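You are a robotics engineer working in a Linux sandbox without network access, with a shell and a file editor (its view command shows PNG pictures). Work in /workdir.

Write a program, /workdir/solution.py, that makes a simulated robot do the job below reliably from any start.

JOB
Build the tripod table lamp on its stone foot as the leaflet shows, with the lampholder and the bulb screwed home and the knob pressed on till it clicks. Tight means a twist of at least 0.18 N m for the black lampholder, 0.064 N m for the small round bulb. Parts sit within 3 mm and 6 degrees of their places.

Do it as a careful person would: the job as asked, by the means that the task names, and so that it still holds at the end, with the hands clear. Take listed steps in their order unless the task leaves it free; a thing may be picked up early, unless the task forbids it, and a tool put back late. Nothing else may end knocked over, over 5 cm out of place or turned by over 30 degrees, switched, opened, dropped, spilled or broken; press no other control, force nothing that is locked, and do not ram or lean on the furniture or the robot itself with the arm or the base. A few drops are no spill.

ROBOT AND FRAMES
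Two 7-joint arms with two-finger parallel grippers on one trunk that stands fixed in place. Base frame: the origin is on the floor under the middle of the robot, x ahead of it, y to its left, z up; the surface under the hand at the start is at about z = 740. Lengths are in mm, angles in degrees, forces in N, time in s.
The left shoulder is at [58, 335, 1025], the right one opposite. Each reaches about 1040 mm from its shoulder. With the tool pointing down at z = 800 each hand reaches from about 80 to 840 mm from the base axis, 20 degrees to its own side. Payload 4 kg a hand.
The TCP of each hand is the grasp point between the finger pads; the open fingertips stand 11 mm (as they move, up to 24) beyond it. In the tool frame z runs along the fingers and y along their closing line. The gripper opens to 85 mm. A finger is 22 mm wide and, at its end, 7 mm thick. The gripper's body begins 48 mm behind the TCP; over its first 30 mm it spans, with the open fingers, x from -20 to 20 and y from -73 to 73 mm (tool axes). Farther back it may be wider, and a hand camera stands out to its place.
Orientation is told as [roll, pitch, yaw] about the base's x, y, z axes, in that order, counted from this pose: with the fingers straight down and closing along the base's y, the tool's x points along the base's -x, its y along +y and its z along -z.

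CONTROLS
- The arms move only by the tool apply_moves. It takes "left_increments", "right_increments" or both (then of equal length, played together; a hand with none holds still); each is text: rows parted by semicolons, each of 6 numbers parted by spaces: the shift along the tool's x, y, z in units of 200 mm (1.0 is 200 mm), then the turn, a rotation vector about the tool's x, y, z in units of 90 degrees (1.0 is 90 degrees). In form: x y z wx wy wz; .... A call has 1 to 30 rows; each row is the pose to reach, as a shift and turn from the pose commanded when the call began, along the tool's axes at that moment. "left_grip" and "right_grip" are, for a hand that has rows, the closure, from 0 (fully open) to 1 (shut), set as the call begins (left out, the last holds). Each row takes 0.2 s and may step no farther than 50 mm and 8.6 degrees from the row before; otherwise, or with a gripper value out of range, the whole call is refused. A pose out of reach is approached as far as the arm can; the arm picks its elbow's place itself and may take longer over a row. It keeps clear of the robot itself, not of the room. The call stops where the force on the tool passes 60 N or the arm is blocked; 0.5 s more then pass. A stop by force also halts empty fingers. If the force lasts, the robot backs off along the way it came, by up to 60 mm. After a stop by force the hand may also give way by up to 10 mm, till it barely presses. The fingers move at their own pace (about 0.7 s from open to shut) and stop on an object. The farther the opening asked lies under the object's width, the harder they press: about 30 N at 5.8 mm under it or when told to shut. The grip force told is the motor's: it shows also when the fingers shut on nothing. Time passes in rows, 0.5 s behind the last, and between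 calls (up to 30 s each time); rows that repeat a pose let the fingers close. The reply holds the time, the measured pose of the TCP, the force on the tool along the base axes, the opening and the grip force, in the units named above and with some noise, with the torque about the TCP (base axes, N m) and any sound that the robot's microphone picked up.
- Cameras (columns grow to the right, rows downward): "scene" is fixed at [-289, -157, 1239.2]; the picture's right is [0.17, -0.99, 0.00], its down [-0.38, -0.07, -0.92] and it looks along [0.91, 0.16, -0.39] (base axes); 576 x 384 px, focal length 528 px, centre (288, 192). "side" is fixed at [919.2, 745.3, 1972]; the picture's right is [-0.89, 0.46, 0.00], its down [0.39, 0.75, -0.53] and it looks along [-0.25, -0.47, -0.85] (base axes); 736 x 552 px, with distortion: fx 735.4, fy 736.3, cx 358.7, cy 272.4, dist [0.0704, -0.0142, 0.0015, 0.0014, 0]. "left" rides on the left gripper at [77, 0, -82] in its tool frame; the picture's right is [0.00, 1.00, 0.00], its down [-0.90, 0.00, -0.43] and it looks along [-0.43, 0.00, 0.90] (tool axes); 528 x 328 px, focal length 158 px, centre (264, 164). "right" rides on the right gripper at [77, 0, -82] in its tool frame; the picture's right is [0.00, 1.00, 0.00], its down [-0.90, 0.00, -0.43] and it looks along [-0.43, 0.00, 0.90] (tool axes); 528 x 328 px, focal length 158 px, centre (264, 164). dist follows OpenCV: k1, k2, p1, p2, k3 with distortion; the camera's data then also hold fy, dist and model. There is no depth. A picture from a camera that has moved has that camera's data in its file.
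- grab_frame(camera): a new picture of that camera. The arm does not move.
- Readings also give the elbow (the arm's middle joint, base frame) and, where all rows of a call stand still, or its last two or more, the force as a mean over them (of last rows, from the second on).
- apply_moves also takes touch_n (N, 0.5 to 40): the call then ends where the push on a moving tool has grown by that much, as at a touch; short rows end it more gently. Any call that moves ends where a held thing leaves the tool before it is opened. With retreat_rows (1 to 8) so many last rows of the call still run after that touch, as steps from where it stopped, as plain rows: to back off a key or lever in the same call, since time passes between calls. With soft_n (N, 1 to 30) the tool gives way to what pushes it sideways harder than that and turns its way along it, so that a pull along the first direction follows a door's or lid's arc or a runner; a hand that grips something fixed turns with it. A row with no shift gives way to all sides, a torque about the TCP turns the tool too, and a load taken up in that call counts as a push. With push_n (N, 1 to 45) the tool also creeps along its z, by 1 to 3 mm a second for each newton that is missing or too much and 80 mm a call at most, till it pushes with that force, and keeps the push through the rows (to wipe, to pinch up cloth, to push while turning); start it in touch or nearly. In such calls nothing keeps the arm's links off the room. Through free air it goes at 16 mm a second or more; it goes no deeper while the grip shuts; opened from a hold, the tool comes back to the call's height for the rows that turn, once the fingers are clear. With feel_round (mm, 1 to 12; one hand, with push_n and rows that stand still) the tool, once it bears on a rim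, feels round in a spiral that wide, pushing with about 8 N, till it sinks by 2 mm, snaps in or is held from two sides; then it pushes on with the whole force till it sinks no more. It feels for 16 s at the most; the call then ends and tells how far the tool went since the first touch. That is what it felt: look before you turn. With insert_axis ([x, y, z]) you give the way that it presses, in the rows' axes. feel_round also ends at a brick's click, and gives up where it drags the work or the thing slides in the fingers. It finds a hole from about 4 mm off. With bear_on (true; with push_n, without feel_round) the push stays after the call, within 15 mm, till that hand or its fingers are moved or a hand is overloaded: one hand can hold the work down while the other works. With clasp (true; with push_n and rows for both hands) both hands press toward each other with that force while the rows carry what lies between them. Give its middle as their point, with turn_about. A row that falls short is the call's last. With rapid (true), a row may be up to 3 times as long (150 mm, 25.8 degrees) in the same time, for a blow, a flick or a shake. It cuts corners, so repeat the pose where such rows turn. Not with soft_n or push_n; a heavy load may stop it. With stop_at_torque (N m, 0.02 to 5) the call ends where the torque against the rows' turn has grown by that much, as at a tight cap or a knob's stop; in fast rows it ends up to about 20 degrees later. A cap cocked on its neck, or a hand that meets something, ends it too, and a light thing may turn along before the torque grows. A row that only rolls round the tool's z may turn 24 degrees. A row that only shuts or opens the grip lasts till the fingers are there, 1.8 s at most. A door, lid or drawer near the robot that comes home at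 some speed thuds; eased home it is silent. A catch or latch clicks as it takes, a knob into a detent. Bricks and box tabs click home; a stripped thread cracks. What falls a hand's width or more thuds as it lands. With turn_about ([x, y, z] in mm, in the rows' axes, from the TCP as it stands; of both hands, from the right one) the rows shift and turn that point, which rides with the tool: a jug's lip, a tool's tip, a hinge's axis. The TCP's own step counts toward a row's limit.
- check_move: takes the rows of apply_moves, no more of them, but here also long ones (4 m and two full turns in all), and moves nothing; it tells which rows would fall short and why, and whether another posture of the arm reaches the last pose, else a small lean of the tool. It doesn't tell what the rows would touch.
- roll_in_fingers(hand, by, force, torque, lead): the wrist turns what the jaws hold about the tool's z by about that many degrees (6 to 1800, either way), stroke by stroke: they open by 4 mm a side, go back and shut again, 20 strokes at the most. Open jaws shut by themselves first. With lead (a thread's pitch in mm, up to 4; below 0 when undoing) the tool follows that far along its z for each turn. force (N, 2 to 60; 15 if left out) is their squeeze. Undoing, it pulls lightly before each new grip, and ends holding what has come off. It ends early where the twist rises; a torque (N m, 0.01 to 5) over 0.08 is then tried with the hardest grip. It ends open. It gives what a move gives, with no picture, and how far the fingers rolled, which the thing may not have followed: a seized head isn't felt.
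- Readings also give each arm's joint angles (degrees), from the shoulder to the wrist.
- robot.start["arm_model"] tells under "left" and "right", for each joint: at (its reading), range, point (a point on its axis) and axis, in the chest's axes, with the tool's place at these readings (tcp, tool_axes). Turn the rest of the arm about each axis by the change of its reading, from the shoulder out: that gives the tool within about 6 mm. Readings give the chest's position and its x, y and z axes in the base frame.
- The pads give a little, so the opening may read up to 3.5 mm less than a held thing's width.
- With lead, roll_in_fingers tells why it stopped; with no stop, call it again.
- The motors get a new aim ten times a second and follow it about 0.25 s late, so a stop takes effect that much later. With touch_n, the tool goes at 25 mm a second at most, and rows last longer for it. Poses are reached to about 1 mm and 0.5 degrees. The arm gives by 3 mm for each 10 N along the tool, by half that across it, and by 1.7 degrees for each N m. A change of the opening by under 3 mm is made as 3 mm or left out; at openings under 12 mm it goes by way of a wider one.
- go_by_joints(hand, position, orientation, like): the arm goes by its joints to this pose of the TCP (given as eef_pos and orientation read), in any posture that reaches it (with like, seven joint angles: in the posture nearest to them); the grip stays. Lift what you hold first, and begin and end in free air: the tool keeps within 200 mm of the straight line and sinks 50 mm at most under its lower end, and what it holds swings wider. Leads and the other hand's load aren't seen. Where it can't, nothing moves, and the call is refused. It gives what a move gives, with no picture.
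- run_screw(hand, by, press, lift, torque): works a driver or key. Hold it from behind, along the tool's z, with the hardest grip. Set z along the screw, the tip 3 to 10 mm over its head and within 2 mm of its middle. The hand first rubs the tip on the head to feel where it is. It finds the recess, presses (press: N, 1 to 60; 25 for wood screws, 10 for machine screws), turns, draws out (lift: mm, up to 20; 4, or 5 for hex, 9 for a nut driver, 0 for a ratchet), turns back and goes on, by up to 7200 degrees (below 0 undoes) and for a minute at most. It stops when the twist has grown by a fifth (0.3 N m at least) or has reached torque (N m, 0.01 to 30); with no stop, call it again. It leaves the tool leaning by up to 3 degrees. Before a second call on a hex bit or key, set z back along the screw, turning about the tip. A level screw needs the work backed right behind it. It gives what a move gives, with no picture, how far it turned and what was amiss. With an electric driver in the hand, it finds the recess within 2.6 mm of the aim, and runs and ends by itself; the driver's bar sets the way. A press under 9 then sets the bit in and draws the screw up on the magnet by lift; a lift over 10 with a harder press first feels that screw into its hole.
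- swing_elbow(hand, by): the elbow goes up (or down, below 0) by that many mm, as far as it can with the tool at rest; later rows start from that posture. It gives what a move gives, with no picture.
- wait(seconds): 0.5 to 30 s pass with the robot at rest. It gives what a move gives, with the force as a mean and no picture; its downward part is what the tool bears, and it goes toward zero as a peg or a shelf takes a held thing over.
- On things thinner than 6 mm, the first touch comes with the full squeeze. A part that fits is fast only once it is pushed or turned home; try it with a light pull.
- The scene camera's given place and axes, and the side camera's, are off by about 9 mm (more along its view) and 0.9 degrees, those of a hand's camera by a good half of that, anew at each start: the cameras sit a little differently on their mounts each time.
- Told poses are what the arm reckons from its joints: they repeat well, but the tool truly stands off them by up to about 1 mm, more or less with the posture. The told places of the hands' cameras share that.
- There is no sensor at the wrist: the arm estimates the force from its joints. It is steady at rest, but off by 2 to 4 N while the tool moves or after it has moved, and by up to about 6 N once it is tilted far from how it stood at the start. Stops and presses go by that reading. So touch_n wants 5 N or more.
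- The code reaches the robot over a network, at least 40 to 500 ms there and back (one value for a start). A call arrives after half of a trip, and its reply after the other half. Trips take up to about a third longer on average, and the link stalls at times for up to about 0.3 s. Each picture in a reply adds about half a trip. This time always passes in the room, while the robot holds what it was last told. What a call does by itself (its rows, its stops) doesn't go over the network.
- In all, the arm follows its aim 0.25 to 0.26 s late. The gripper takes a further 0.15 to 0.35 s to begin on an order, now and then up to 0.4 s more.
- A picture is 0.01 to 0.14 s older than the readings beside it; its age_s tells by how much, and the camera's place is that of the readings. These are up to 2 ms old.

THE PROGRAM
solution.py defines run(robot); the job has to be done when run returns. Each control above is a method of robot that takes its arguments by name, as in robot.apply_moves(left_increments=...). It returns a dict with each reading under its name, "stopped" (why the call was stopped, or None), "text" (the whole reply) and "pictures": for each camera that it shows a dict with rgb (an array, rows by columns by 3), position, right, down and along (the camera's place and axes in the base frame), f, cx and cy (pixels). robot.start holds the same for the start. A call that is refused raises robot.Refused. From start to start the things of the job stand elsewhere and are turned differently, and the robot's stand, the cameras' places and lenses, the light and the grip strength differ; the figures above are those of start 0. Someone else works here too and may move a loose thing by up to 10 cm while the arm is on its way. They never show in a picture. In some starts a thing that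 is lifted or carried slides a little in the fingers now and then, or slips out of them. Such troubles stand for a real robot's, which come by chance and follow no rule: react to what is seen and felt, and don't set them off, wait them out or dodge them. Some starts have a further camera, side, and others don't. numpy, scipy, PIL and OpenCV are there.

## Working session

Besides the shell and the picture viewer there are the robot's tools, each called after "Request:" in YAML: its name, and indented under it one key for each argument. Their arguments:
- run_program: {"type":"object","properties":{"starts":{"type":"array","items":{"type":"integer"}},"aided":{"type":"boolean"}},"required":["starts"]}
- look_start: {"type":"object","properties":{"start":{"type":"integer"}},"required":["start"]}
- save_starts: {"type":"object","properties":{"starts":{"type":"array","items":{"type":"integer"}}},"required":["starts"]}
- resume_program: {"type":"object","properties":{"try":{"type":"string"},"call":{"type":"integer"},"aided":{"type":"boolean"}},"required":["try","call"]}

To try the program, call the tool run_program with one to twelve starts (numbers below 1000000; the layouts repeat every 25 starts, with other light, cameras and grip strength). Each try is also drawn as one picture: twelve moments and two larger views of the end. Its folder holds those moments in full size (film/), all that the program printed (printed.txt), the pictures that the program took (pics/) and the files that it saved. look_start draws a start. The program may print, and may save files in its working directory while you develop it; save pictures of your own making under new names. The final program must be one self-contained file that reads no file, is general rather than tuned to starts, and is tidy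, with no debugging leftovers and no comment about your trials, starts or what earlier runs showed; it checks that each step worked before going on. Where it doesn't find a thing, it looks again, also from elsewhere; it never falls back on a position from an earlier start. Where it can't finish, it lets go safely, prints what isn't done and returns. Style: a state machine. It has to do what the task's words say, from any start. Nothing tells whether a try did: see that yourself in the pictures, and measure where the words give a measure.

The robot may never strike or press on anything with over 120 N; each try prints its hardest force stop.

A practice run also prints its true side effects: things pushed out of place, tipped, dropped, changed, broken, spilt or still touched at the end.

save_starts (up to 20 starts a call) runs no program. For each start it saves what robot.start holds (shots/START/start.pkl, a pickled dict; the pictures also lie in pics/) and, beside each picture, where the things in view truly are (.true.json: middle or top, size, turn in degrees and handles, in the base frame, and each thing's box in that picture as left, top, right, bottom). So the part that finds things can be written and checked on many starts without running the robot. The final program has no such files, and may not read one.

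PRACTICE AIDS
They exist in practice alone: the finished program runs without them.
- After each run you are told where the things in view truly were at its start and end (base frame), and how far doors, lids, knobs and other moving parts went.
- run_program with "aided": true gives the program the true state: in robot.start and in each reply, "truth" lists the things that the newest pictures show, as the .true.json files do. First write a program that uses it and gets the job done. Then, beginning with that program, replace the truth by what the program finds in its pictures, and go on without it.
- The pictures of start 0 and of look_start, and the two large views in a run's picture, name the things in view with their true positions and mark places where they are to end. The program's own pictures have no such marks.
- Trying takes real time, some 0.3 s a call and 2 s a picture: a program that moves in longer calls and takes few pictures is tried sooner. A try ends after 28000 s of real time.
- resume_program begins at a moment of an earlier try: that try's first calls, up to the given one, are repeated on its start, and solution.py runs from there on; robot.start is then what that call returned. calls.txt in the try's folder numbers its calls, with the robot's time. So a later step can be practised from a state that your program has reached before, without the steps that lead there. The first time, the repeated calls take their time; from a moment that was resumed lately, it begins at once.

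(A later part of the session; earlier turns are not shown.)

Request:
run_program:
  starts: [277,280,281,283,286,287,288,291,293,294,295,298]

```text
start 277: the program ran to its end; ended at 1302 s after 587 calls; force stops 0; side effects: none; picture: runs/044_start277/film.png
truly, at the start (base frame, mm): stone lamp foot middle [638.0, -82.0, 825.0], turned -140.0 degrees; oak lamp leg middle [672.0, 134.0, 804.0], turned -128.0 degrees; oak lamp leg middle [705.0, 108.0, 804.0], turned -128.0 degrees; oak lamp leg middle [738.0, 82.0, 804.0], turned -128.0 degrees; brass leg collar middle [521.0, -6.0, 748.0], turned 13.0 degrees; walnut bead middle [403.0, -96.0, 766.0], turned -131.0 degrees; brass neck sleeve middle [364.0, -142.0, 766.0], turned -131.0 degrees; brass lamp cup middle [784.0, 215.0, 746.0], turned 168.0 degrees; cream cover sleeve middle [452.0, -138.0, 774.0], turned -131.0 degrees; opal diffuser tube middle [778.0, -25.0, 786.0], turned -1.0 degrees; navy lampshade middle [538.0, -280.0, 787.0], turned 52.0 degrees; black lampholder middle [412.0, -184.0, 775.0], turned -131.0 degrees; small round bulb middle [373.0, -229.0, 779.0], turned -131.0 degrees; black dimmer knob middle [325.0, -187.0, 766.0], turned -131.0 degrees; lamp fittings board middle [388.0, -163.0, 753.0], turned -131.0 degrees
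truly, at the end (base frame, mm): stone lamp foot middle [639.0, -81.0, 825.0], turned -144.0 degrees; oak lamp leg middle [609.0, -84.0, 805.0], turned -174.0 degrees; oak lamp leg middle [651.0, -53.0, 805.0], turned 66.0 degrees; oak lamp leg middle [657.0, -106.0, 805.0], turned -54.0 degrees; brass leg collar middle [639.0, -81.0, 857.0], turned 77.0 degrees; walnut bead middle [639.0, -82.0, 873.0], turned -42.0 degrees; brass neck sleeve middle [638.0, -81.0, 889.0], turned -63.0 degrees; brass lamp cup middle [639.0, -82.0, 904.0], turned 138.0 degrees; cream cover sleeve middle [639.0, -82.0, 916.0], turned -70.0 degrees; opal diffuser tube middle [639.0, -81.0, 946.0], turned -10.0 degrees; navy lampshade middle [639.0, -81.0, 949.0], turned -24.0 degrees; black lampholder middle [639.0, -81.0, 917.0], turned 86.0 degrees; small round bulb middle [639.0, -81.0, 950.0], turned -139.0 degrees; black dimmer knob middle [611.0, -43.0, 771.0], turned 127.0 degrees
The lamp is built.

start 280: the program ran to its end; ended at 1624 s after 649 calls; force stops 0; side effects: none; picture: runs/044_start280/film.png
truly, at the start (base frame, mm): stone lamp foot middle [643.0, -138.0, 825.0], turned -167.0 degrees; oak lamp leg middle [543.0, 72.0, 804.0], turned -134.0 degrees; oak lamp leg middle [574.0, 43.0, 804.0], turned -134.0 degrees; oak lamp leg middle [604.0, 14.0, 804.0], turned -134.0 degrees; brass leg collar middle [757.0, 56.0, 748.0], turned 45.0 degrees; walnut bead middle [353.0, -58.0, 766.0], turned -126.0 degrees; brass neck sleeve middle [317.0, -106.0, 766.0], turned -126.0 degrees; brass lamp cup middle [636.0, 210.0, 746.0], turned 58.0 degrees; cream cover sleeve middle [405.0, -96.0, 774.0], turned -126.0 degrees; opal diffuser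 tube middle [496.0, -69.0, 786.0], turned -146.0 degrees; navy lampshade middle [524.0, -292.0, 787.0], turned -47.0 degrees; black lampholder middle [369.0, -144.0, 775.0], turned -126.0 degrees; small round bulb middle [334.0, -192.0, 779.0], turned -126.0 degrees; black dimmer knob middle [282.0, -154.0, 766.0], turned -126.0 degrees; leg rack middle [572.0, 41.0, 751.0], turned -134.0 degrees; lamp fittings board middle [343.0, -125.0, 753.0], turned -126.0 degrees
truly, at the end (base frame, mm): stone lamp foot middle [629.0, -135.0, 825.0], turned -143.0 degrees; oak lamp leg middle [599.0, -139.0, 805.0], turned -173.0 degrees; oak lamp leg middle [648.0, -160.0, 805.0], turned -53.0 degrees; oak lamp leg middle [641.0, -107.0, 805.0], turned 67.0 degrees; brass leg collar middle [629.0, -136.0, 857.0], turned 21.0 degrees; walnut bead middle [630.0, -136.0, 873.0], turned -40.0 degrees; brass neck sleeve middle [630.0, -136.0, 889.0], turned -48.0 degrees; brass lamp cup middle [629.0, -136.0, 904.0], turned -149.0 degrees; cream cover sleeve middle [630.0, -136.0, 916.0], turned -19.0 degrees; opal diffuser tube middle [630.0, -136.0, 946.0], turned 146.0 degrees; navy lampshade middle [631.0, -136.0, 949.0], turned -143.0 degrees; black lampholder middle [629.0, -135.0, 917.0], turned 86.0 degrees; small round bulb middle [629.0, -135.0, 950.0], turned -135.0 degrees; black dimmer knob middle [601.0, -98.0, 771.0], turned -68.0 degrees
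The lamp is built.

start 281: the program ran to its end; ended at 1330 s after 632 calls; force stops 0; side effects: none; picture: runs/044_start281/film.png
truly, at the start (base frame, mm): stone lamp foot middle [481.0, 340.0, 825.0], turned 173.0 degrees; oak lamp leg middle [276.0, 405.0, 804.0], turned -79.0 degrees; oak lamp leg middle [318.0, 413.0, 804.0], turned -79.0 degrees; oak lamp leg middle [359.0, 421.0, 804.0], turned -79.0 degrees; brass leg collar middle [287.0, 309.0, 748.0], turned -171.0 degrees; walnut bead middle [267.0, 232.0, 766.0], turned -91.0 degrees; brass neck sleeve middle [266.0, 172.0, 766.0], turned -91.0 degrees; brass lamp cup middle [413.0, 553.0, 746.0], turned 111.0 degrees; cream cover sleeve middle [331.0, 231.0, 774.0], turned -91.0 degrees; opal diffuser tube middle [343.0, 655.0, 786.0], turned 92.0 degrees; navy lampshade middle [539.0, 107.0, 787.0], turned -180.0 degrees; black lampholder middle [330.0, 171.0, 775.0], turned -91.0 degrees; small round bulb middle [329.0, 111.0, 779.0], turned -91.0 degrees; black dimmer knob middle [265.0, 112.0, 766.0], turned -91.0 degrees; leg rack middle [318.0, 411.0, 751.0], turned -79.0 degrees; lamp fittings board middle [298.0, 172.0, 753.0], turned -91.0 degrees
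truly, at the end (base frame, mm): stone lamp foot middle [482.0, 339.0, 825.0], turned 170.0 degrees; oak lamp leg middle [477.0, 309.0, 805.0], turned -100.0 degrees; oak lamp leg middle [511.0, 349.0, 805.0], turned 20.0 degrees; oak lamp leg middle [459.0, 358.0, 805.0], turned 140.0 degrees; brass leg collar middle [483.0, 339.0, 857.0], turned 139.0 degrees; walnut bead middle [482.0, 339.0, 873.0], turned 176.0 degrees; brass neck sleeve middle [482.0, 338.0, 889.0], turned 174.0 degrees; brass lamp cup middle [483.0, 339.0, 904.0], turned -39.0 degrees; cream cover sleeve middle [482.0, 339.0, 916.0], turned 4.0 degrees; opal diffuser tube middle [483.0, 339.0, 946.0], turned 108.0 degrees; navy lampshade middle [483.0, 339.0, 949.0], turned 170.0 degrees; black lampholder middle [482.0, 339.0, 917.0], turned -175.0 degrees; small round bulb middle [482.0, 339.0, 950.0], turned -45.0 degrees; black dimmer knob middle [490.0, 385.0, 771.0], turned 5.0 degrees
The lamp is built.

start 283: the program ran to its end; ended at 2053 s after 769 calls; force stops 0; side effects: none; picture: runs/044_start283/film.png
truly, at the start (base frame, mm): stone lamp foot middle [690.0, -93.0, 825.0], turned 76.0 degrees; oak lamp leg middle [635.0, 177.0, 804.0], turned -132.0 degrees; oak lamp leg middle [666.0, 149.0, 804.0], turned -132.0 degrees; oak lamp leg middle [697.0, 121.0, 804.0], turned -132.0 degrees; brass leg collar middle [548.0, 33.0, 748.0], turned -33.0 degrees; walnut bead middle [456.0, 9.0, 766.0], turned -145.0 degrees; brass neck sleeve middle [407.0, -25.0, 766.0], turned -145.0 degrees; brass lamp cup middle [720.0, 247.0, 746.0], turned 27.0 degrees; cream cover sleeve middle [493.0, -43.0, 774.0], turned -145.0 degrees; opal diffuser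 tube middle [856.0, 37.0, 786.0], turned 34.0 degrees; navy lampshade middle [585.0, -298.0, 787.0], turned -176.0 degrees; black lampholder middle [444.0, -78.0, 775.0], turned -145.0 degrees; small round bulb middle [395.0, -112.0, 779.0], turned -145.0 degrees; black dimmer knob middle [358.0, -60.0, 766.0], turned -145.0 degrees; lamp fittings board middle [425.0, -52.0, 753.0], turned -145.0 degrees; leg rack middle [664.0, 147.0, 751.0], turned -132.0 degrees
truly, at the end (base frame, mm): stone lamp foot middle [629.0, -85.0, 825.0], turned 86.0 degrees; oak lamp leg middle [599.0, -83.0, 805.0], turned 176.0 degrees; oak lamp leg middle [646.0, -60.0, 805.0], turned 56.0 degrees; oak lamp leg middle [642.0, -112.0, 805.0], turned -64.0 degrees; brass leg collar middle [629.0, -85.0, 857.0], turned 6.0 degrees; walnut bead middle [629.0, -86.0, 873.0], turned -53.0 degrees; brass neck sleeve middle [629.0, -86.0, 889.0], turned -83.0 degrees; brass lamp cup middle [629.0, -85.0, 904.0], turned 26.0 degrees; cream cover sleeve middle [629.0, -85.0, 916.0], turned -93.0 degrees; opal diffuser tube middle [629.0, -85.0, 946.0], turned 16.0 degrees; navy lampshade middle [629.0, -85.0, 949.0], turned 86.0 degrees; black lampholder middle [629.0, -85.0, 917.0], turned 81.0 degrees; small round bulb middle [629.0, -85.0, 950.0], turned -162.0 degrees; black dimmer knob middle [676.0, -88.0, 771.0], turned -154.0 degrees
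The lamp is built.

start 286: the program ran to its end; ended at 6888 s after 3111 calls; force stops 0; side effects: none; picture: runs/044_start286/film.png
truly, at the start (base frame, mm): stone lamp foot middle [496.0, 365.0, 825.0], turned -178.0 degrees; oak lamp leg middle [281.0, 404.0, 804.0], turned -51.0 degrees; oak lamp leg middle [314.0, 430.0, 804.0], turned -51.0 degrees; oak lamp leg middle [347.0, 457.0, 804.0], turned -51.0 degrees; brass leg collar middle [495.0, 551.0, 748.0], turned -63.0 degrees; walnut bead middle [265.0, 242.0, 766.0], turned -84.0 degrees; brass neck sleeve middle [271.0, 182.0, 766.0], turned -84.0 degrees; brass lamp cup middle [418.0, 651.0, 746.0], turned -68.0 degrees; cream cover sleeve middle [329.0, 248.0, 774.0], turned -84.0 degrees; opal diffuser tube middle [312.0, 616.0, 786.0], turned -86.0 degrees; navy lampshade middle [589.0, 147.0, 787.0], turned -110.0 degrees; black lampholder middle [335.0, 189.0, 775.0], turned -84.0 degrees; small round bulb middle [341.0, 129.0, 779.0], turned -84.0 degrees; black dimmer knob middle [277.0, 123.0, 766.0], turned -84.0 degrees; lamp fittings board middle [303.0, 186.0, 753.0], turned -84.0 degrees; leg rack middle [316.0, 428.0, 751.0], turned -51.0 degrees
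truly, at the end (base frame, mm): stone lamp foot middle [495.0, 364.0, 825.0], turned -179.0 degrees; oak lamp leg middle [521.0, 380.0, 805.0], turned 31.0 degrees; oak lamp leg middle [496.0, 334.0, 805.0], turned -89.0 degrees; oak lamp leg middle [469.0, 379.0, 805.0], turned 151.0 degrees; brass leg collar middle [495.0, 364.0, 857.0], turned 43.0 degrees; walnut bead middle [495.0, 365.0, 873.0], turned 170.0 degrees; brass neck sleeve middle [495.0, 364.0, 889.0], turned 41.0 degrees; brass lamp cup middle [494.0, 364.0, 904.0], turned -150.0 degrees; cream cover sleeve middle [495.0, 365.0, 916.0], turned -150.0 degrees; opal diffuser tube middle [494.0, 364.0, 946.0], turned -70.0 degrees; navy lampshade middle [494.0, 365.0, 949.0], turned 180.0 degrees; black lampholder middle [495.0, 364.0, 917.0], turned -153.0 degrees; small round bulb middle [495.0, 364.0, 950.0], turned -79.0 degrees; black dimmer knob middle [494.0, 411.0, 771.0], turned 16.0 degrees
The lamp is built.

start 287: the program ran to its end; ended at 1356 s after 593 calls; force stops 0; side effects: none; picture: runs/044_start287/film.png
truly, at the start (base frame, mm): stone lamp foot middle [691.0, -72.0, 825.0], turned -56.0 degrees; oak lamp leg middle [688.0, 189.0, 804.0], turned -142.0 degrees; oak lamp leg middle [714.0, 156.0, 804.0], turned -142.0 degrees; oak lamp leg middle [740.0, 123.0, 804.0], turned -142.0 degrees; brass leg collar middle [790.0, 6.0, 748.0], turned -17.0 degrees; walnut bead middle [412.0, -54.0, 766.0], turned -138.0 degrees; brass neck sleeve middle [368.0, -95.0, 766.0], turned -138.0 degrees; brass lamp cup middle [601.0, 76.0, 746.0], turned 85.0 degrees; cream cover sleeve middle [455.0, -102.0, 774.0], turned -138.0 degrees; opal diffuser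 tube middle [818.0, 222.0, 786.0], turned 9.0 degrees; navy lampshade middle [538.0, -239.0, 787.0], turned 137.0 degrees; black lampholder middle [411.0, -142.0, 775.0], turned -138.0 degrees; small round bulb middle [366.0, -182.0, 779.0], turned -138.0 degrees; black dimmer knob middle [323.0, -135.0, 766.0], turned -138.0 degrees; leg rack middle [712.0, 154.0, 751.0], turned -142.0 degrees; lamp fittings board middle [389.0, -118.0, 753.0], turned -138.0 degrees
truly, at the end (base frame, mm): stone lamp foot middle [644.0, -52.0, 825.0], turned -30.0 degrees; oak lamp leg middle [614.0, -52.0, 805.0], turned 180.0 degrees; oak lamp leg middle [660.0, -25.0, 805.0], turned 60.0 degrees; oak lamp leg middle [659.0, -78.0, 805.0], turned -60.0 degrees; brass leg collar middle [644.0, -52.0, 858.0], turned -17.0 degrees; walnut bead middle [644.0, -52.0, 874.0], turned -30.0 degrees; brass neck sleeve middle [401.0, -116.0, 765.0], turned 156.0 degrees; brass lamp cup middle [601.0, 76.0, 746.0], turned 85.0 degrees; cream cover sleeve middle [455.0, -102.0, 774.0], turned -138.0 degrees; opal diffuser tube middle [818.0, 222.0, 786.0], turned 9.0 degrees; navy lampshade middle [538.0, -239.0, 787.0], turned 137.0 degrees; black lampholder middle [412.0, -146.0, 775.0], turned -133.0 degrees; small round bulb middle [366.0, -182.0, 779.0], turned -138.0 degrees; black dimmer knob middle [621.0, -92.0, 771.0], turned -91.0 degrees
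Not done: sleeve, cup, holder, cover, bulb, tube, shade (there is no getting hold of the sleeve).

start 288: the program ran to its end; ended at 1585 s after 693 calls; force stops 0; side effects: none; picture: runs/044_start288/film.png
truly, at the start (base frame, mm): stone lamp foot middle [656.0, -101.0, 825.0], turned -50.0 degrees; oak lamp leg middle [644.0, 173.0, 804.0], turned -149.0 degrees; oak lamp leg middle [665.0, 138.0, 804.0], turned -149.0 degrees; oak lamp leg middle [687.0, 102.0, 804.0], turned -149.0 degrees; brass leg collar middle [600.0, 48.0, 748.0], turned 179.0 degrees; walnut bead middle [449.0, 6.0, 766.0], turned -142.0 degrees; brass neck sleeve middle [401.0, -31.0, 766.0], turned -142.0 degrees; brass lamp cup middle [778.0, 283.0, 746.0], turned -132.0 degrees; cream cover sleeve middle [488.0, -45.0, 774.0], turned -142.0 degrees; opal diffuser tube middle [805.0, -16.0, 786.0], turned 15.0 degrees; navy lampshade middle [549.0, -268.0, 787.0], turned -68.0 degrees; black lampholder middle [440.0, -81.0, 775.0], turned -142.0 degrees; small round bulb middle [393.0, -118.0, 779.0], turned -142.0 degrees; black dimmer knob middle [354.0, -67.0, 766.0], turned -142.0 degrees; lamp fittings board middle [421.0, -56.0, 753.0], turned -142.0 degrees; leg rack middle [663.0, 136.0, 751.0], turned -149.0 degrees
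truly, at the end (base frame, mm): stone lamp foot middle [642.0, -98.0, 825.0], turned -26.0 degrees; oak lamp leg middle [612.0, -100.0, 805.0], turned -175.0 degrees; oak lamp leg middle [659.0, -124.0, 805.0], turned -55.0 degrees; oak lamp leg middle [655.0, -71.0, 805.0], turned 64.0 degrees; brass leg collar middle [643.0, -98.0, 857.0], turned 108.0 degrees; walnut bead middle [642.0, -98.0, 873.0], turned -41.0 degrees; brass neck sleeve middle [643.0, -98.0, 889.0], turned -69.0 degrees; brass lamp cup middle [642.0, -98.0, 904.0], turned -174.0 degrees; cream cover sleeve middle [643.0, -98.0, 916.0], turned 139.0 degrees; opal diffuser tube middle [643.0, -97.0, 946.0], turned 7.0 degrees; navy lampshade middle [642.0, -97.0, 949.0], turned -144.0 degrees; black lampholder middle [642.0, -98.0, 917.0], turned 36.0 degrees; small round bulb middle [642.0, -98.0, 950.0], turned -170.0 degrees; black dimmer knob middle [622.0, -141.0, 771.0], turned 94.0 degrees
The lamp is built.

start 291: the program ran to its end; ended at 1283 s after 626 calls; force stops 0; side effects: none; picture: runs/044_start291/film.png
truly, at the start (base frame, mm): stone lamp foot middle [642.0, 34.0, 825.0], turned 137.0 degrees; oak lamp leg middle [572.0, 316.0, 804.0], turned -143.0 degrees; oak lamp leg middle [597.0, 282.0, 804.0], turned -143.0 degrees; oak lamp leg middle [622.0, 249.0, 804.0], turned -143.0 degrees; brass leg collar middle [552.0, -56.0, 748.0], turned 71.0 degrees; walnut bead middle [379.0, 96.0, 766.0], turned -120.0 degrees; brass neck sleeve middle [349.0, 44.0, 766.0], turned -120.0 degrees; brass lamp cup middle [715.0, 216.0, 746.0], turned 38.0 degrees; cream cover sleeve middle [434.0, 63.0, 774.0], turned -120.0 degrees; opal diffuser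 tube middle [770.0, 352.0, 786.0], turned -144.0 degrees; navy lampshade middle [455.0, -144.0, 787.0], turned 138.0 degrees; black lampholder middle [404.0, 11.0, 775.0], turned -120.0 degrees; small round bulb middle [374.0, -40.0, 779.0], turned -120.0 degrees; black dimmer knob middle [319.0, -8.0, 766.0], turned -120.0 degrees; lamp fittings board middle [377.0, 28.0, 753.0], turned -120.0 degrees; leg rack middle [595.0, 281.0, 751.0], turned -143.0 degrees
truly, at the end (base frame, mm): stone lamp foot middle [634.0, 128.0, 825.0], turned 135.0 degrees; oak lamp leg middle [613.0, 106.0, 805.0], turned -135.0 degrees; oak lamp leg middle [626.0, 157.0, 805.0], turned 105.0 degrees; oak lamp leg middle [664.0, 120.0, 805.0], turned -15.0 degrees; brass leg collar middle [634.0, 129.0, 857.0], turned 160.0 degrees; walnut bead middle [635.0, 128.0, 873.0], turned -4.0 degrees; brass neck sleeve middle [635.0, 129.0, 889.0], turned -6.0 degrees; brass lamp cup middle [635.0, 128.0, 904.0], turned 107.0 degrees; cream cover sleeve middle [633.0, 128.0, 916.0], turned -30.0 degrees; opal diffuser tube middle [635.0, 129.0, 946.0], turned -159.0 degrees; navy lampshade middle [635.0, 129.0, 949.0], turned -105.0 degrees; black lampholder middle [634.0, 128.0, 917.0], turned 172.0 degrees; small round bulb middle [634.0, 128.0, 950.0], turned -92.0 degrees; black dimmer knob middle [667.0, 161.0, 771.0], turned -75.0 degrees
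The lamp is built.

start 293: the program ran to its end; ended at 1426 s after 640 calls; force stops 0; side effects: none; picture: runs/044_start293/film.png
truly, at the start (base frame, mm): stone lamp foot middle [662.0, 31.0, 825.0], turned 124.0 degrees; oak lamp leg middle [681.0, 260.0, 804.0], turned -135.0 degrees; oak lamp leg middle [711.0, 231.0, 804.0], turned -135.0 degrees; oak lamp leg middle [740.0, 201.0, 804.0], turned -135.0 degrees; brass leg collar middle [522.0, 171.0, 748.0], turned -174.0 degrees; walnut bead middle [419.0, 60.0, 766.0], turned -139.0 degrees; brass neck sleeve middle [374.0, 21.0, 766.0], turned -139.0 degrees; brass lamp cup middle [854.0, 278.0, 746.0], turned 67.0 degrees; cream cover sleeve middle [461.0, 11.0, 774.0], turned -139.0 degrees; opal diffuser tube middle [815.0, 137.0, 786.0], turned -31.0 degrees; navy lampshade middle [522.0, -175.0, 787.0], turned -31.0 degrees; black lampholder middle [416.0, -28.0, 775.0], turned -139.0 degrees; small round bulb middle [370.0, -67.0, 779.0], turned -139.0 degrees; black dimmer knob middle [328.0, -19.0, 766.0], turned -139.0 degrees; lamp fittings board middle [395.0, -4.0, 753.0], turned -139.0 degrees; leg rack middle [709.0, 229.0, 751.0], turned -135.0 degrees
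truly, at the end (base frame, mm): stone lamp foot middle [622.0, 74.0, 825.0], turned 121.0 degrees; oak lamp leg middle [596.0, 59.0, 805.0], turned -149.0 degrees; oak lamp leg middle [622.0, 105.0, 805.0], turned 91.0 degrees; oak lamp leg middle [648.0, 59.0, 805.0], turned -29.0 degrees; brass leg collar middle [622.0, 74.0, 857.0], turned 126.0 degrees; walnut bead middle [622.0, 74.0, 873.0], turned 118.0 degrees; brass neck sleeve middle [622.0, 74.0, 889.0], turned 117.0 degrees; brass lamp cup middle [623.0, 74.0, 904.0], turned 33.0 degrees; cream cover sleeve middle [622.0, 74.0, 916.0], turned 179.0 degrees; opal diffuser tube middle [622.0, 74.0, 946.0], turned -45.0 degrees; navy lampshade middle [622.0, 75.0, 949.0], turned 1.0 degrees; black lampholder middle [622.0, 74.0, 917.0], turned 38.0 degrees; small round bulb middle [622.0, 74.0, 950.0], turned -143.0 degrees; black dimmer knob middle [662.0, 98.0, 771.0], turned -104.0 degrees
The lamp is built.

start 294: the program ran to its end; ended at 1765 s after 720 calls; force stops 0; side effects: none; picture: runs/044_start294/film.png
truly, at the start (base frame, mm): stone lamp foot middle [465.0, 352.0, 825.0], turned -89.0 degrees; oak lamp leg middle [247.0, 430.0, 804.0], turned -88.0 degrees; oak lamp leg middle [289.0, 431.0, 804.0], turned -88.0 degrees; oak lamp leg middle [331.0, 433.0, 804.0], turned -88.0 degrees; brass leg collar middle [505.0, 470.0, 748.0], turned 91.0 degrees; walnut bead middle [238.0, 207.0, 766.0], turned -92.0 degrees; brass neck sleeve middle [236.0, 148.0, 766.0], turned -92.0 degrees; brass lamp cup middle [277.0, 601.0, 746.0], turned 105.0 degrees; cream cover sleeve middle [302.0, 205.0, 774.0], turned -92.0 degrees; opal diffuser tube middle [445.0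, 683.0, 786.0], turned -154.0 degrees; navy lampshade middle [491.0, 155.0, 787.0], turned 93.0 degrees; black lampholder middle [300.0, 145.0, 775.0], turned -92.0 degrees; small round bulb middle [297.0, 85.0, 779.0], turned -92.0 degrees; black dimmer knob middle [233.0, 88.0, 766.0], turned -92.0 degrees; leg rack middle [289.0, 429.0, 751.0], turned -88.0 degrees; lamp fittings board middle [268.0, 146.0, 753.0], turned -92.0 degrees
truly, at the end (base frame, mm): stone lamp foot middle [465.0, 351.0, 825.0], turned -91.0 degrees; oak lamp leg middle [495.0, 350.0, 805.0], turned -1.0 degrees; oak lamp leg middle [451.0, 378.0, 805.0], turned 119.0 degrees; oak lamp leg middle [449.0, 325.0, 805.0], turned -121.0 degrees; brass leg collar middle [466.0, 350.0, 857.0], turned 73.0 degrees; walnut bead middle [465.0, 350.0, 873.0], turned -178.0 degrees; brass neck sleeve middle [465.0, 351.0, 889.0], turned -179.0 degrees; brass lamp cup middle [466.0, 350.0, 904.0], turned -37.0 degrees; cream cover sleeve middle [465.0, 351.0, 916.0], turned -152.0 degrees; opal diffuser tube middle [466.0, 350.0, 946.0], turned -141.0 degrees; navy lampshade middle [466.0, 349.0, 949.0], turned 27.0 degrees; black lampholder middle [465.0, 351.0, 917.0], turned -150.0 degrees; small round bulb middle [465.0, 351.0, 950.0], turned -51.0 degrees; black dimmer knob middle [418.0, 352.0, 771.0], turned -16.0 degrees
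The lamp is built.

start 295: the program ran to its end; ended at 1731 s after 810 calls; force stops 0; side effects: none; picture: runs/044_start295/film.png
truly, at the start (base frame, mm): stone lamp foot middle [609.0, 13.0, 825.0], turned -127.0 degrees; oak lamp leg middle [629.0, 192.0, 804.0], turned -132.0 degrees; oak lamp leg middle [660.0, 164.0, 804.0], turned -132.0 degrees; oak lamp leg middle [692.0, 136.0, 804.0], turned -132.0 degrees; brass leg collar middle [524.0, -114.0, 748.0], turned -90.0 degrees; walnut bead middle [396.0, -10.0, 766.0], turned -127.0 degrees; brass neck sleeve middle [360.0, -58.0, 766.0], turned -127.0 degrees; brass lamp cup middle [781.0, 32.0, 746.0], turned -151.0 degrees; cream cover sleeve middle [447.0, -48.0, 774.0], turned -127.0 degrees; opal diffuser tube middle [535.0, 209.0, 786.0], turned -60.0 degrees; navy lampshade middle [626.0, -264.0, 787.0], turned -130.0 degrees; black lampholder middle [412.0, -96.0, 775.0], turned -127.0 degrees; small round bulb middle [376.0, -144.0, 779.0], turned -127.0 degrees; black dimmer knob middle [325.0, -106.0, 766.0], turned -127.0 degrees; leg rack middle [658.0, 162.0, 751.0], turned -132.0 degrees; lamp fittings board middle [386.0, -77.0, 753.0], turned -127.0 degrees
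truly, at the end (base frame, mm): stone lamp foot middle [609.0, 12.0, 825.0], turned -129.0 degrees; oak lamp leg middle [614.0, 43.0, 805.0], turned 81.0 degrees; oak lamp leg middle [580.0, 2.0, 805.0], turned -159.0 degrees; oak lamp leg middle [633.0, -7.0, 805.0], turned -39.0 degrees; brass leg collar middle [609.0, 12.0, 857.0], turned -23.0 degrees; walnut bead middle [608.0, 12.0, 873.0], turned -34.0 degrees; brass neck sleeve middle [608.0, 13.0, 889.0], turned -39.0 degrees; brass lamp cup middle [609.0, 12.0, 904.0], turned 172.0 degrees; cream cover sleeve middle [608.0, 12.0, 916.0], turned -41.0 degrees; opal diffuser tube middle [609.0, 12.0, 946.0], turned -9.0 degrees; navy lampshade middle [609.0, 12.0, 949.0], turned -127.0 degrees; black lampholder middle [609.0, 12.0, 917.0], turned 163.0 degrees; small round bulb middle [609.0, 12.0, 950.0], turned -128.0 degrees; black dimmer knob middle [572.0, 42.0, 771.0], turned -115.0 degrees
The lamp is built.

start 298: the program ran to its end; ended at 1503 s after 652 calls; force stops 0; side effects: none; picture: runs/044_start298/film.png
truly, at the start (base frame, mm): stone lamp foot middle [563.0, -126.0, 825.0], turned 140.0 degrees; oak lamp leg middle [588.0, 104.0, 804.0], turned -121.0 degrees; oak lamp leg middle [623.0, 82.0, 804.0], turned -121.0 degrees; oak lamp leg middle [659.0, 60.0, 804.0], turned -121.0 degrees; brass leg collar middle [459.0, -47.0, 748.0], turned -156.0 degrees; walnut bead middle [355.0, -131.0, 766.0], turned -136.0 degrees; brass neck sleeve middle [312.0, -172.0, 766.0], turned -136.0 degrees; brass lamp cup middle [794.0, 165.0, 746.0], turned 166.0 degrees; cream cover sleeve middle [399.0, -177.0, 774.0], turned -136.0 degrees; opal diffuser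 tube middle [783.0, -63.0, 786.0], turned 0.0 degrees; navy lampshade middle [474.0, -318.0, 787.0], turned 33.0 degrees; black lampholder middle [356.0, -218.0, 775.0], turned -136.0 degrees; small round bulb middle [313.0, -260.0, 779.0], turned -136.0 degrees; black dimmer knob middle [269.0, -214.0, 766.0], turned -136.0 degrees; lamp fittings board middle [334.0, -195.0, 753.0], turned -136.0 degrees; lamp leaflet middle [884.0, -198.0, 873.0], turned -137.0 degrees
truly, at the end (base frame, mm): stone lamp foot middle [562.0, -125.0, 825.0], turned 123.0 degrees; oak lamp leg middle [561.0, -95.0, 805.0], turned 93.0 degrees; oak lamp leg middle [536.0, -142.0, 805.0], turned -147.0 degrees; oak lamp leg middle [589.0, -140.0, 805.0], turned -27.0 degrees; brass leg collar middle [562.0, -125.0, 857.0], turned -126.0 degrees; walnut bead middle [562.0, -125.0, 873.0], turned -77.0 degrees; brass neck sleeve middle [562.0, -125.0, 889.0], turned -97.0 degrees; brass lamp cup middle [562.0, -125.0, 904.0], turned 113.0 degrees; cream cover sleeve middle [562.0, -125.0, 916.0], turned -86.0 degrees; opal diffuser tube middle [562.0, -125.0, 946.0], turned 6.0 degrees; navy lampshade middle [562.0, -125.0, 949.0], turned 2.0 degrees; black lampholder middle [562.0, -125.0, 917.0], turned 68.0 degrees; small round bulb middle [562.0, -125.0, 950.0], turned -144.0 degrees; black dimmer knob middle [602.0, -100.0, 771.0], turned -87.0 degrees
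The lamp is built.
```

```bash
cd /workdir; ls runs/044_start286 runs/044_start287; ls runs/044_start286/pics | wc -l; tail -60 runs/044_start287/calls.txt | awk '{printf "%s %s %s; ", $1,$2,$4}'; echo; cat runs/044_start286/printed.txt
```

```text
runs/044_start286:
calls.txt
film
film.png
pics
printed.txt
solution.py

runs/044_start287:
calls.txt
film
film.png
pics
printed.txt
solution.py
308
534 1188.8 wait; 535 1189.1 grab_frame; 536 1192.1 apply_moves; 537 1194.1 apply_moves; 538 1200.9 apply_moves; 539 1204.1 apply_moves; 540 1205.7 wait; 541 1206.0 grab_frame; 542 1209.2 apply_moves; 543 1211.2 apply_moves; 544 1218.0 apply_moves; 545 1219.8 apply_moves; 546 1221.1 wait; 547 1221.4 grab_frame; 548 1224.2 apply_moves; 549 1227.4 apply_moves; 550 1234.2 apply_moves; 551 1236.5 apply_moves; 552 1237.8 wait; 553 1238.1 grab_frame; 554 1244.4 wait; 555 1245.4 apply_moves; 556 1246.8 apply_moves; 557 1249.0 apply_moves; 558 1250.0 apply_moves; 559 1256.8 apply_moves; 560 1258.5 apply_moves; 561 1265.3 apply_moves; 562 1267.3 apply_moves; 563 1268.6 wait; 564 1268.9 grab_frame; 565 1271.7 apply_moves; 566 1275.1 apply_moves; 567 1281.9 apply_moves; 568 1284.3 apply_moves; 569 1285.6 wait; 570 1285.9 grab_frame; 571 1288.7 apply_moves; 572 1290.7 apply_moves; 573 1297.5 apply_moves; 574 1300.9 apply_moves; 575 1302.2 wait; 576 1302.5 grab_frame; 577 1305.8 apply_moves; 578 1308.5 apply_moves; 579 1315.3 apply_moves; 580 1317.2 apply_moves; 581 1318.5 wait; 582 1318.8 grab_frame; 583 1322.3 apply_moves; 584 1325.5 apply_moves; 585 1332.4 apply_moves; 586 1334.6 apply_moves; 587 1335.9 wait; 588 1336.2 grab_frame; 589 1342.7 wait; 590 1343.7 apply_moves; 591 1345.1 apply_moves; 592 1350.1 apply_moves; 593 1355.7 apply_moves; 
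The lamp is built.
```

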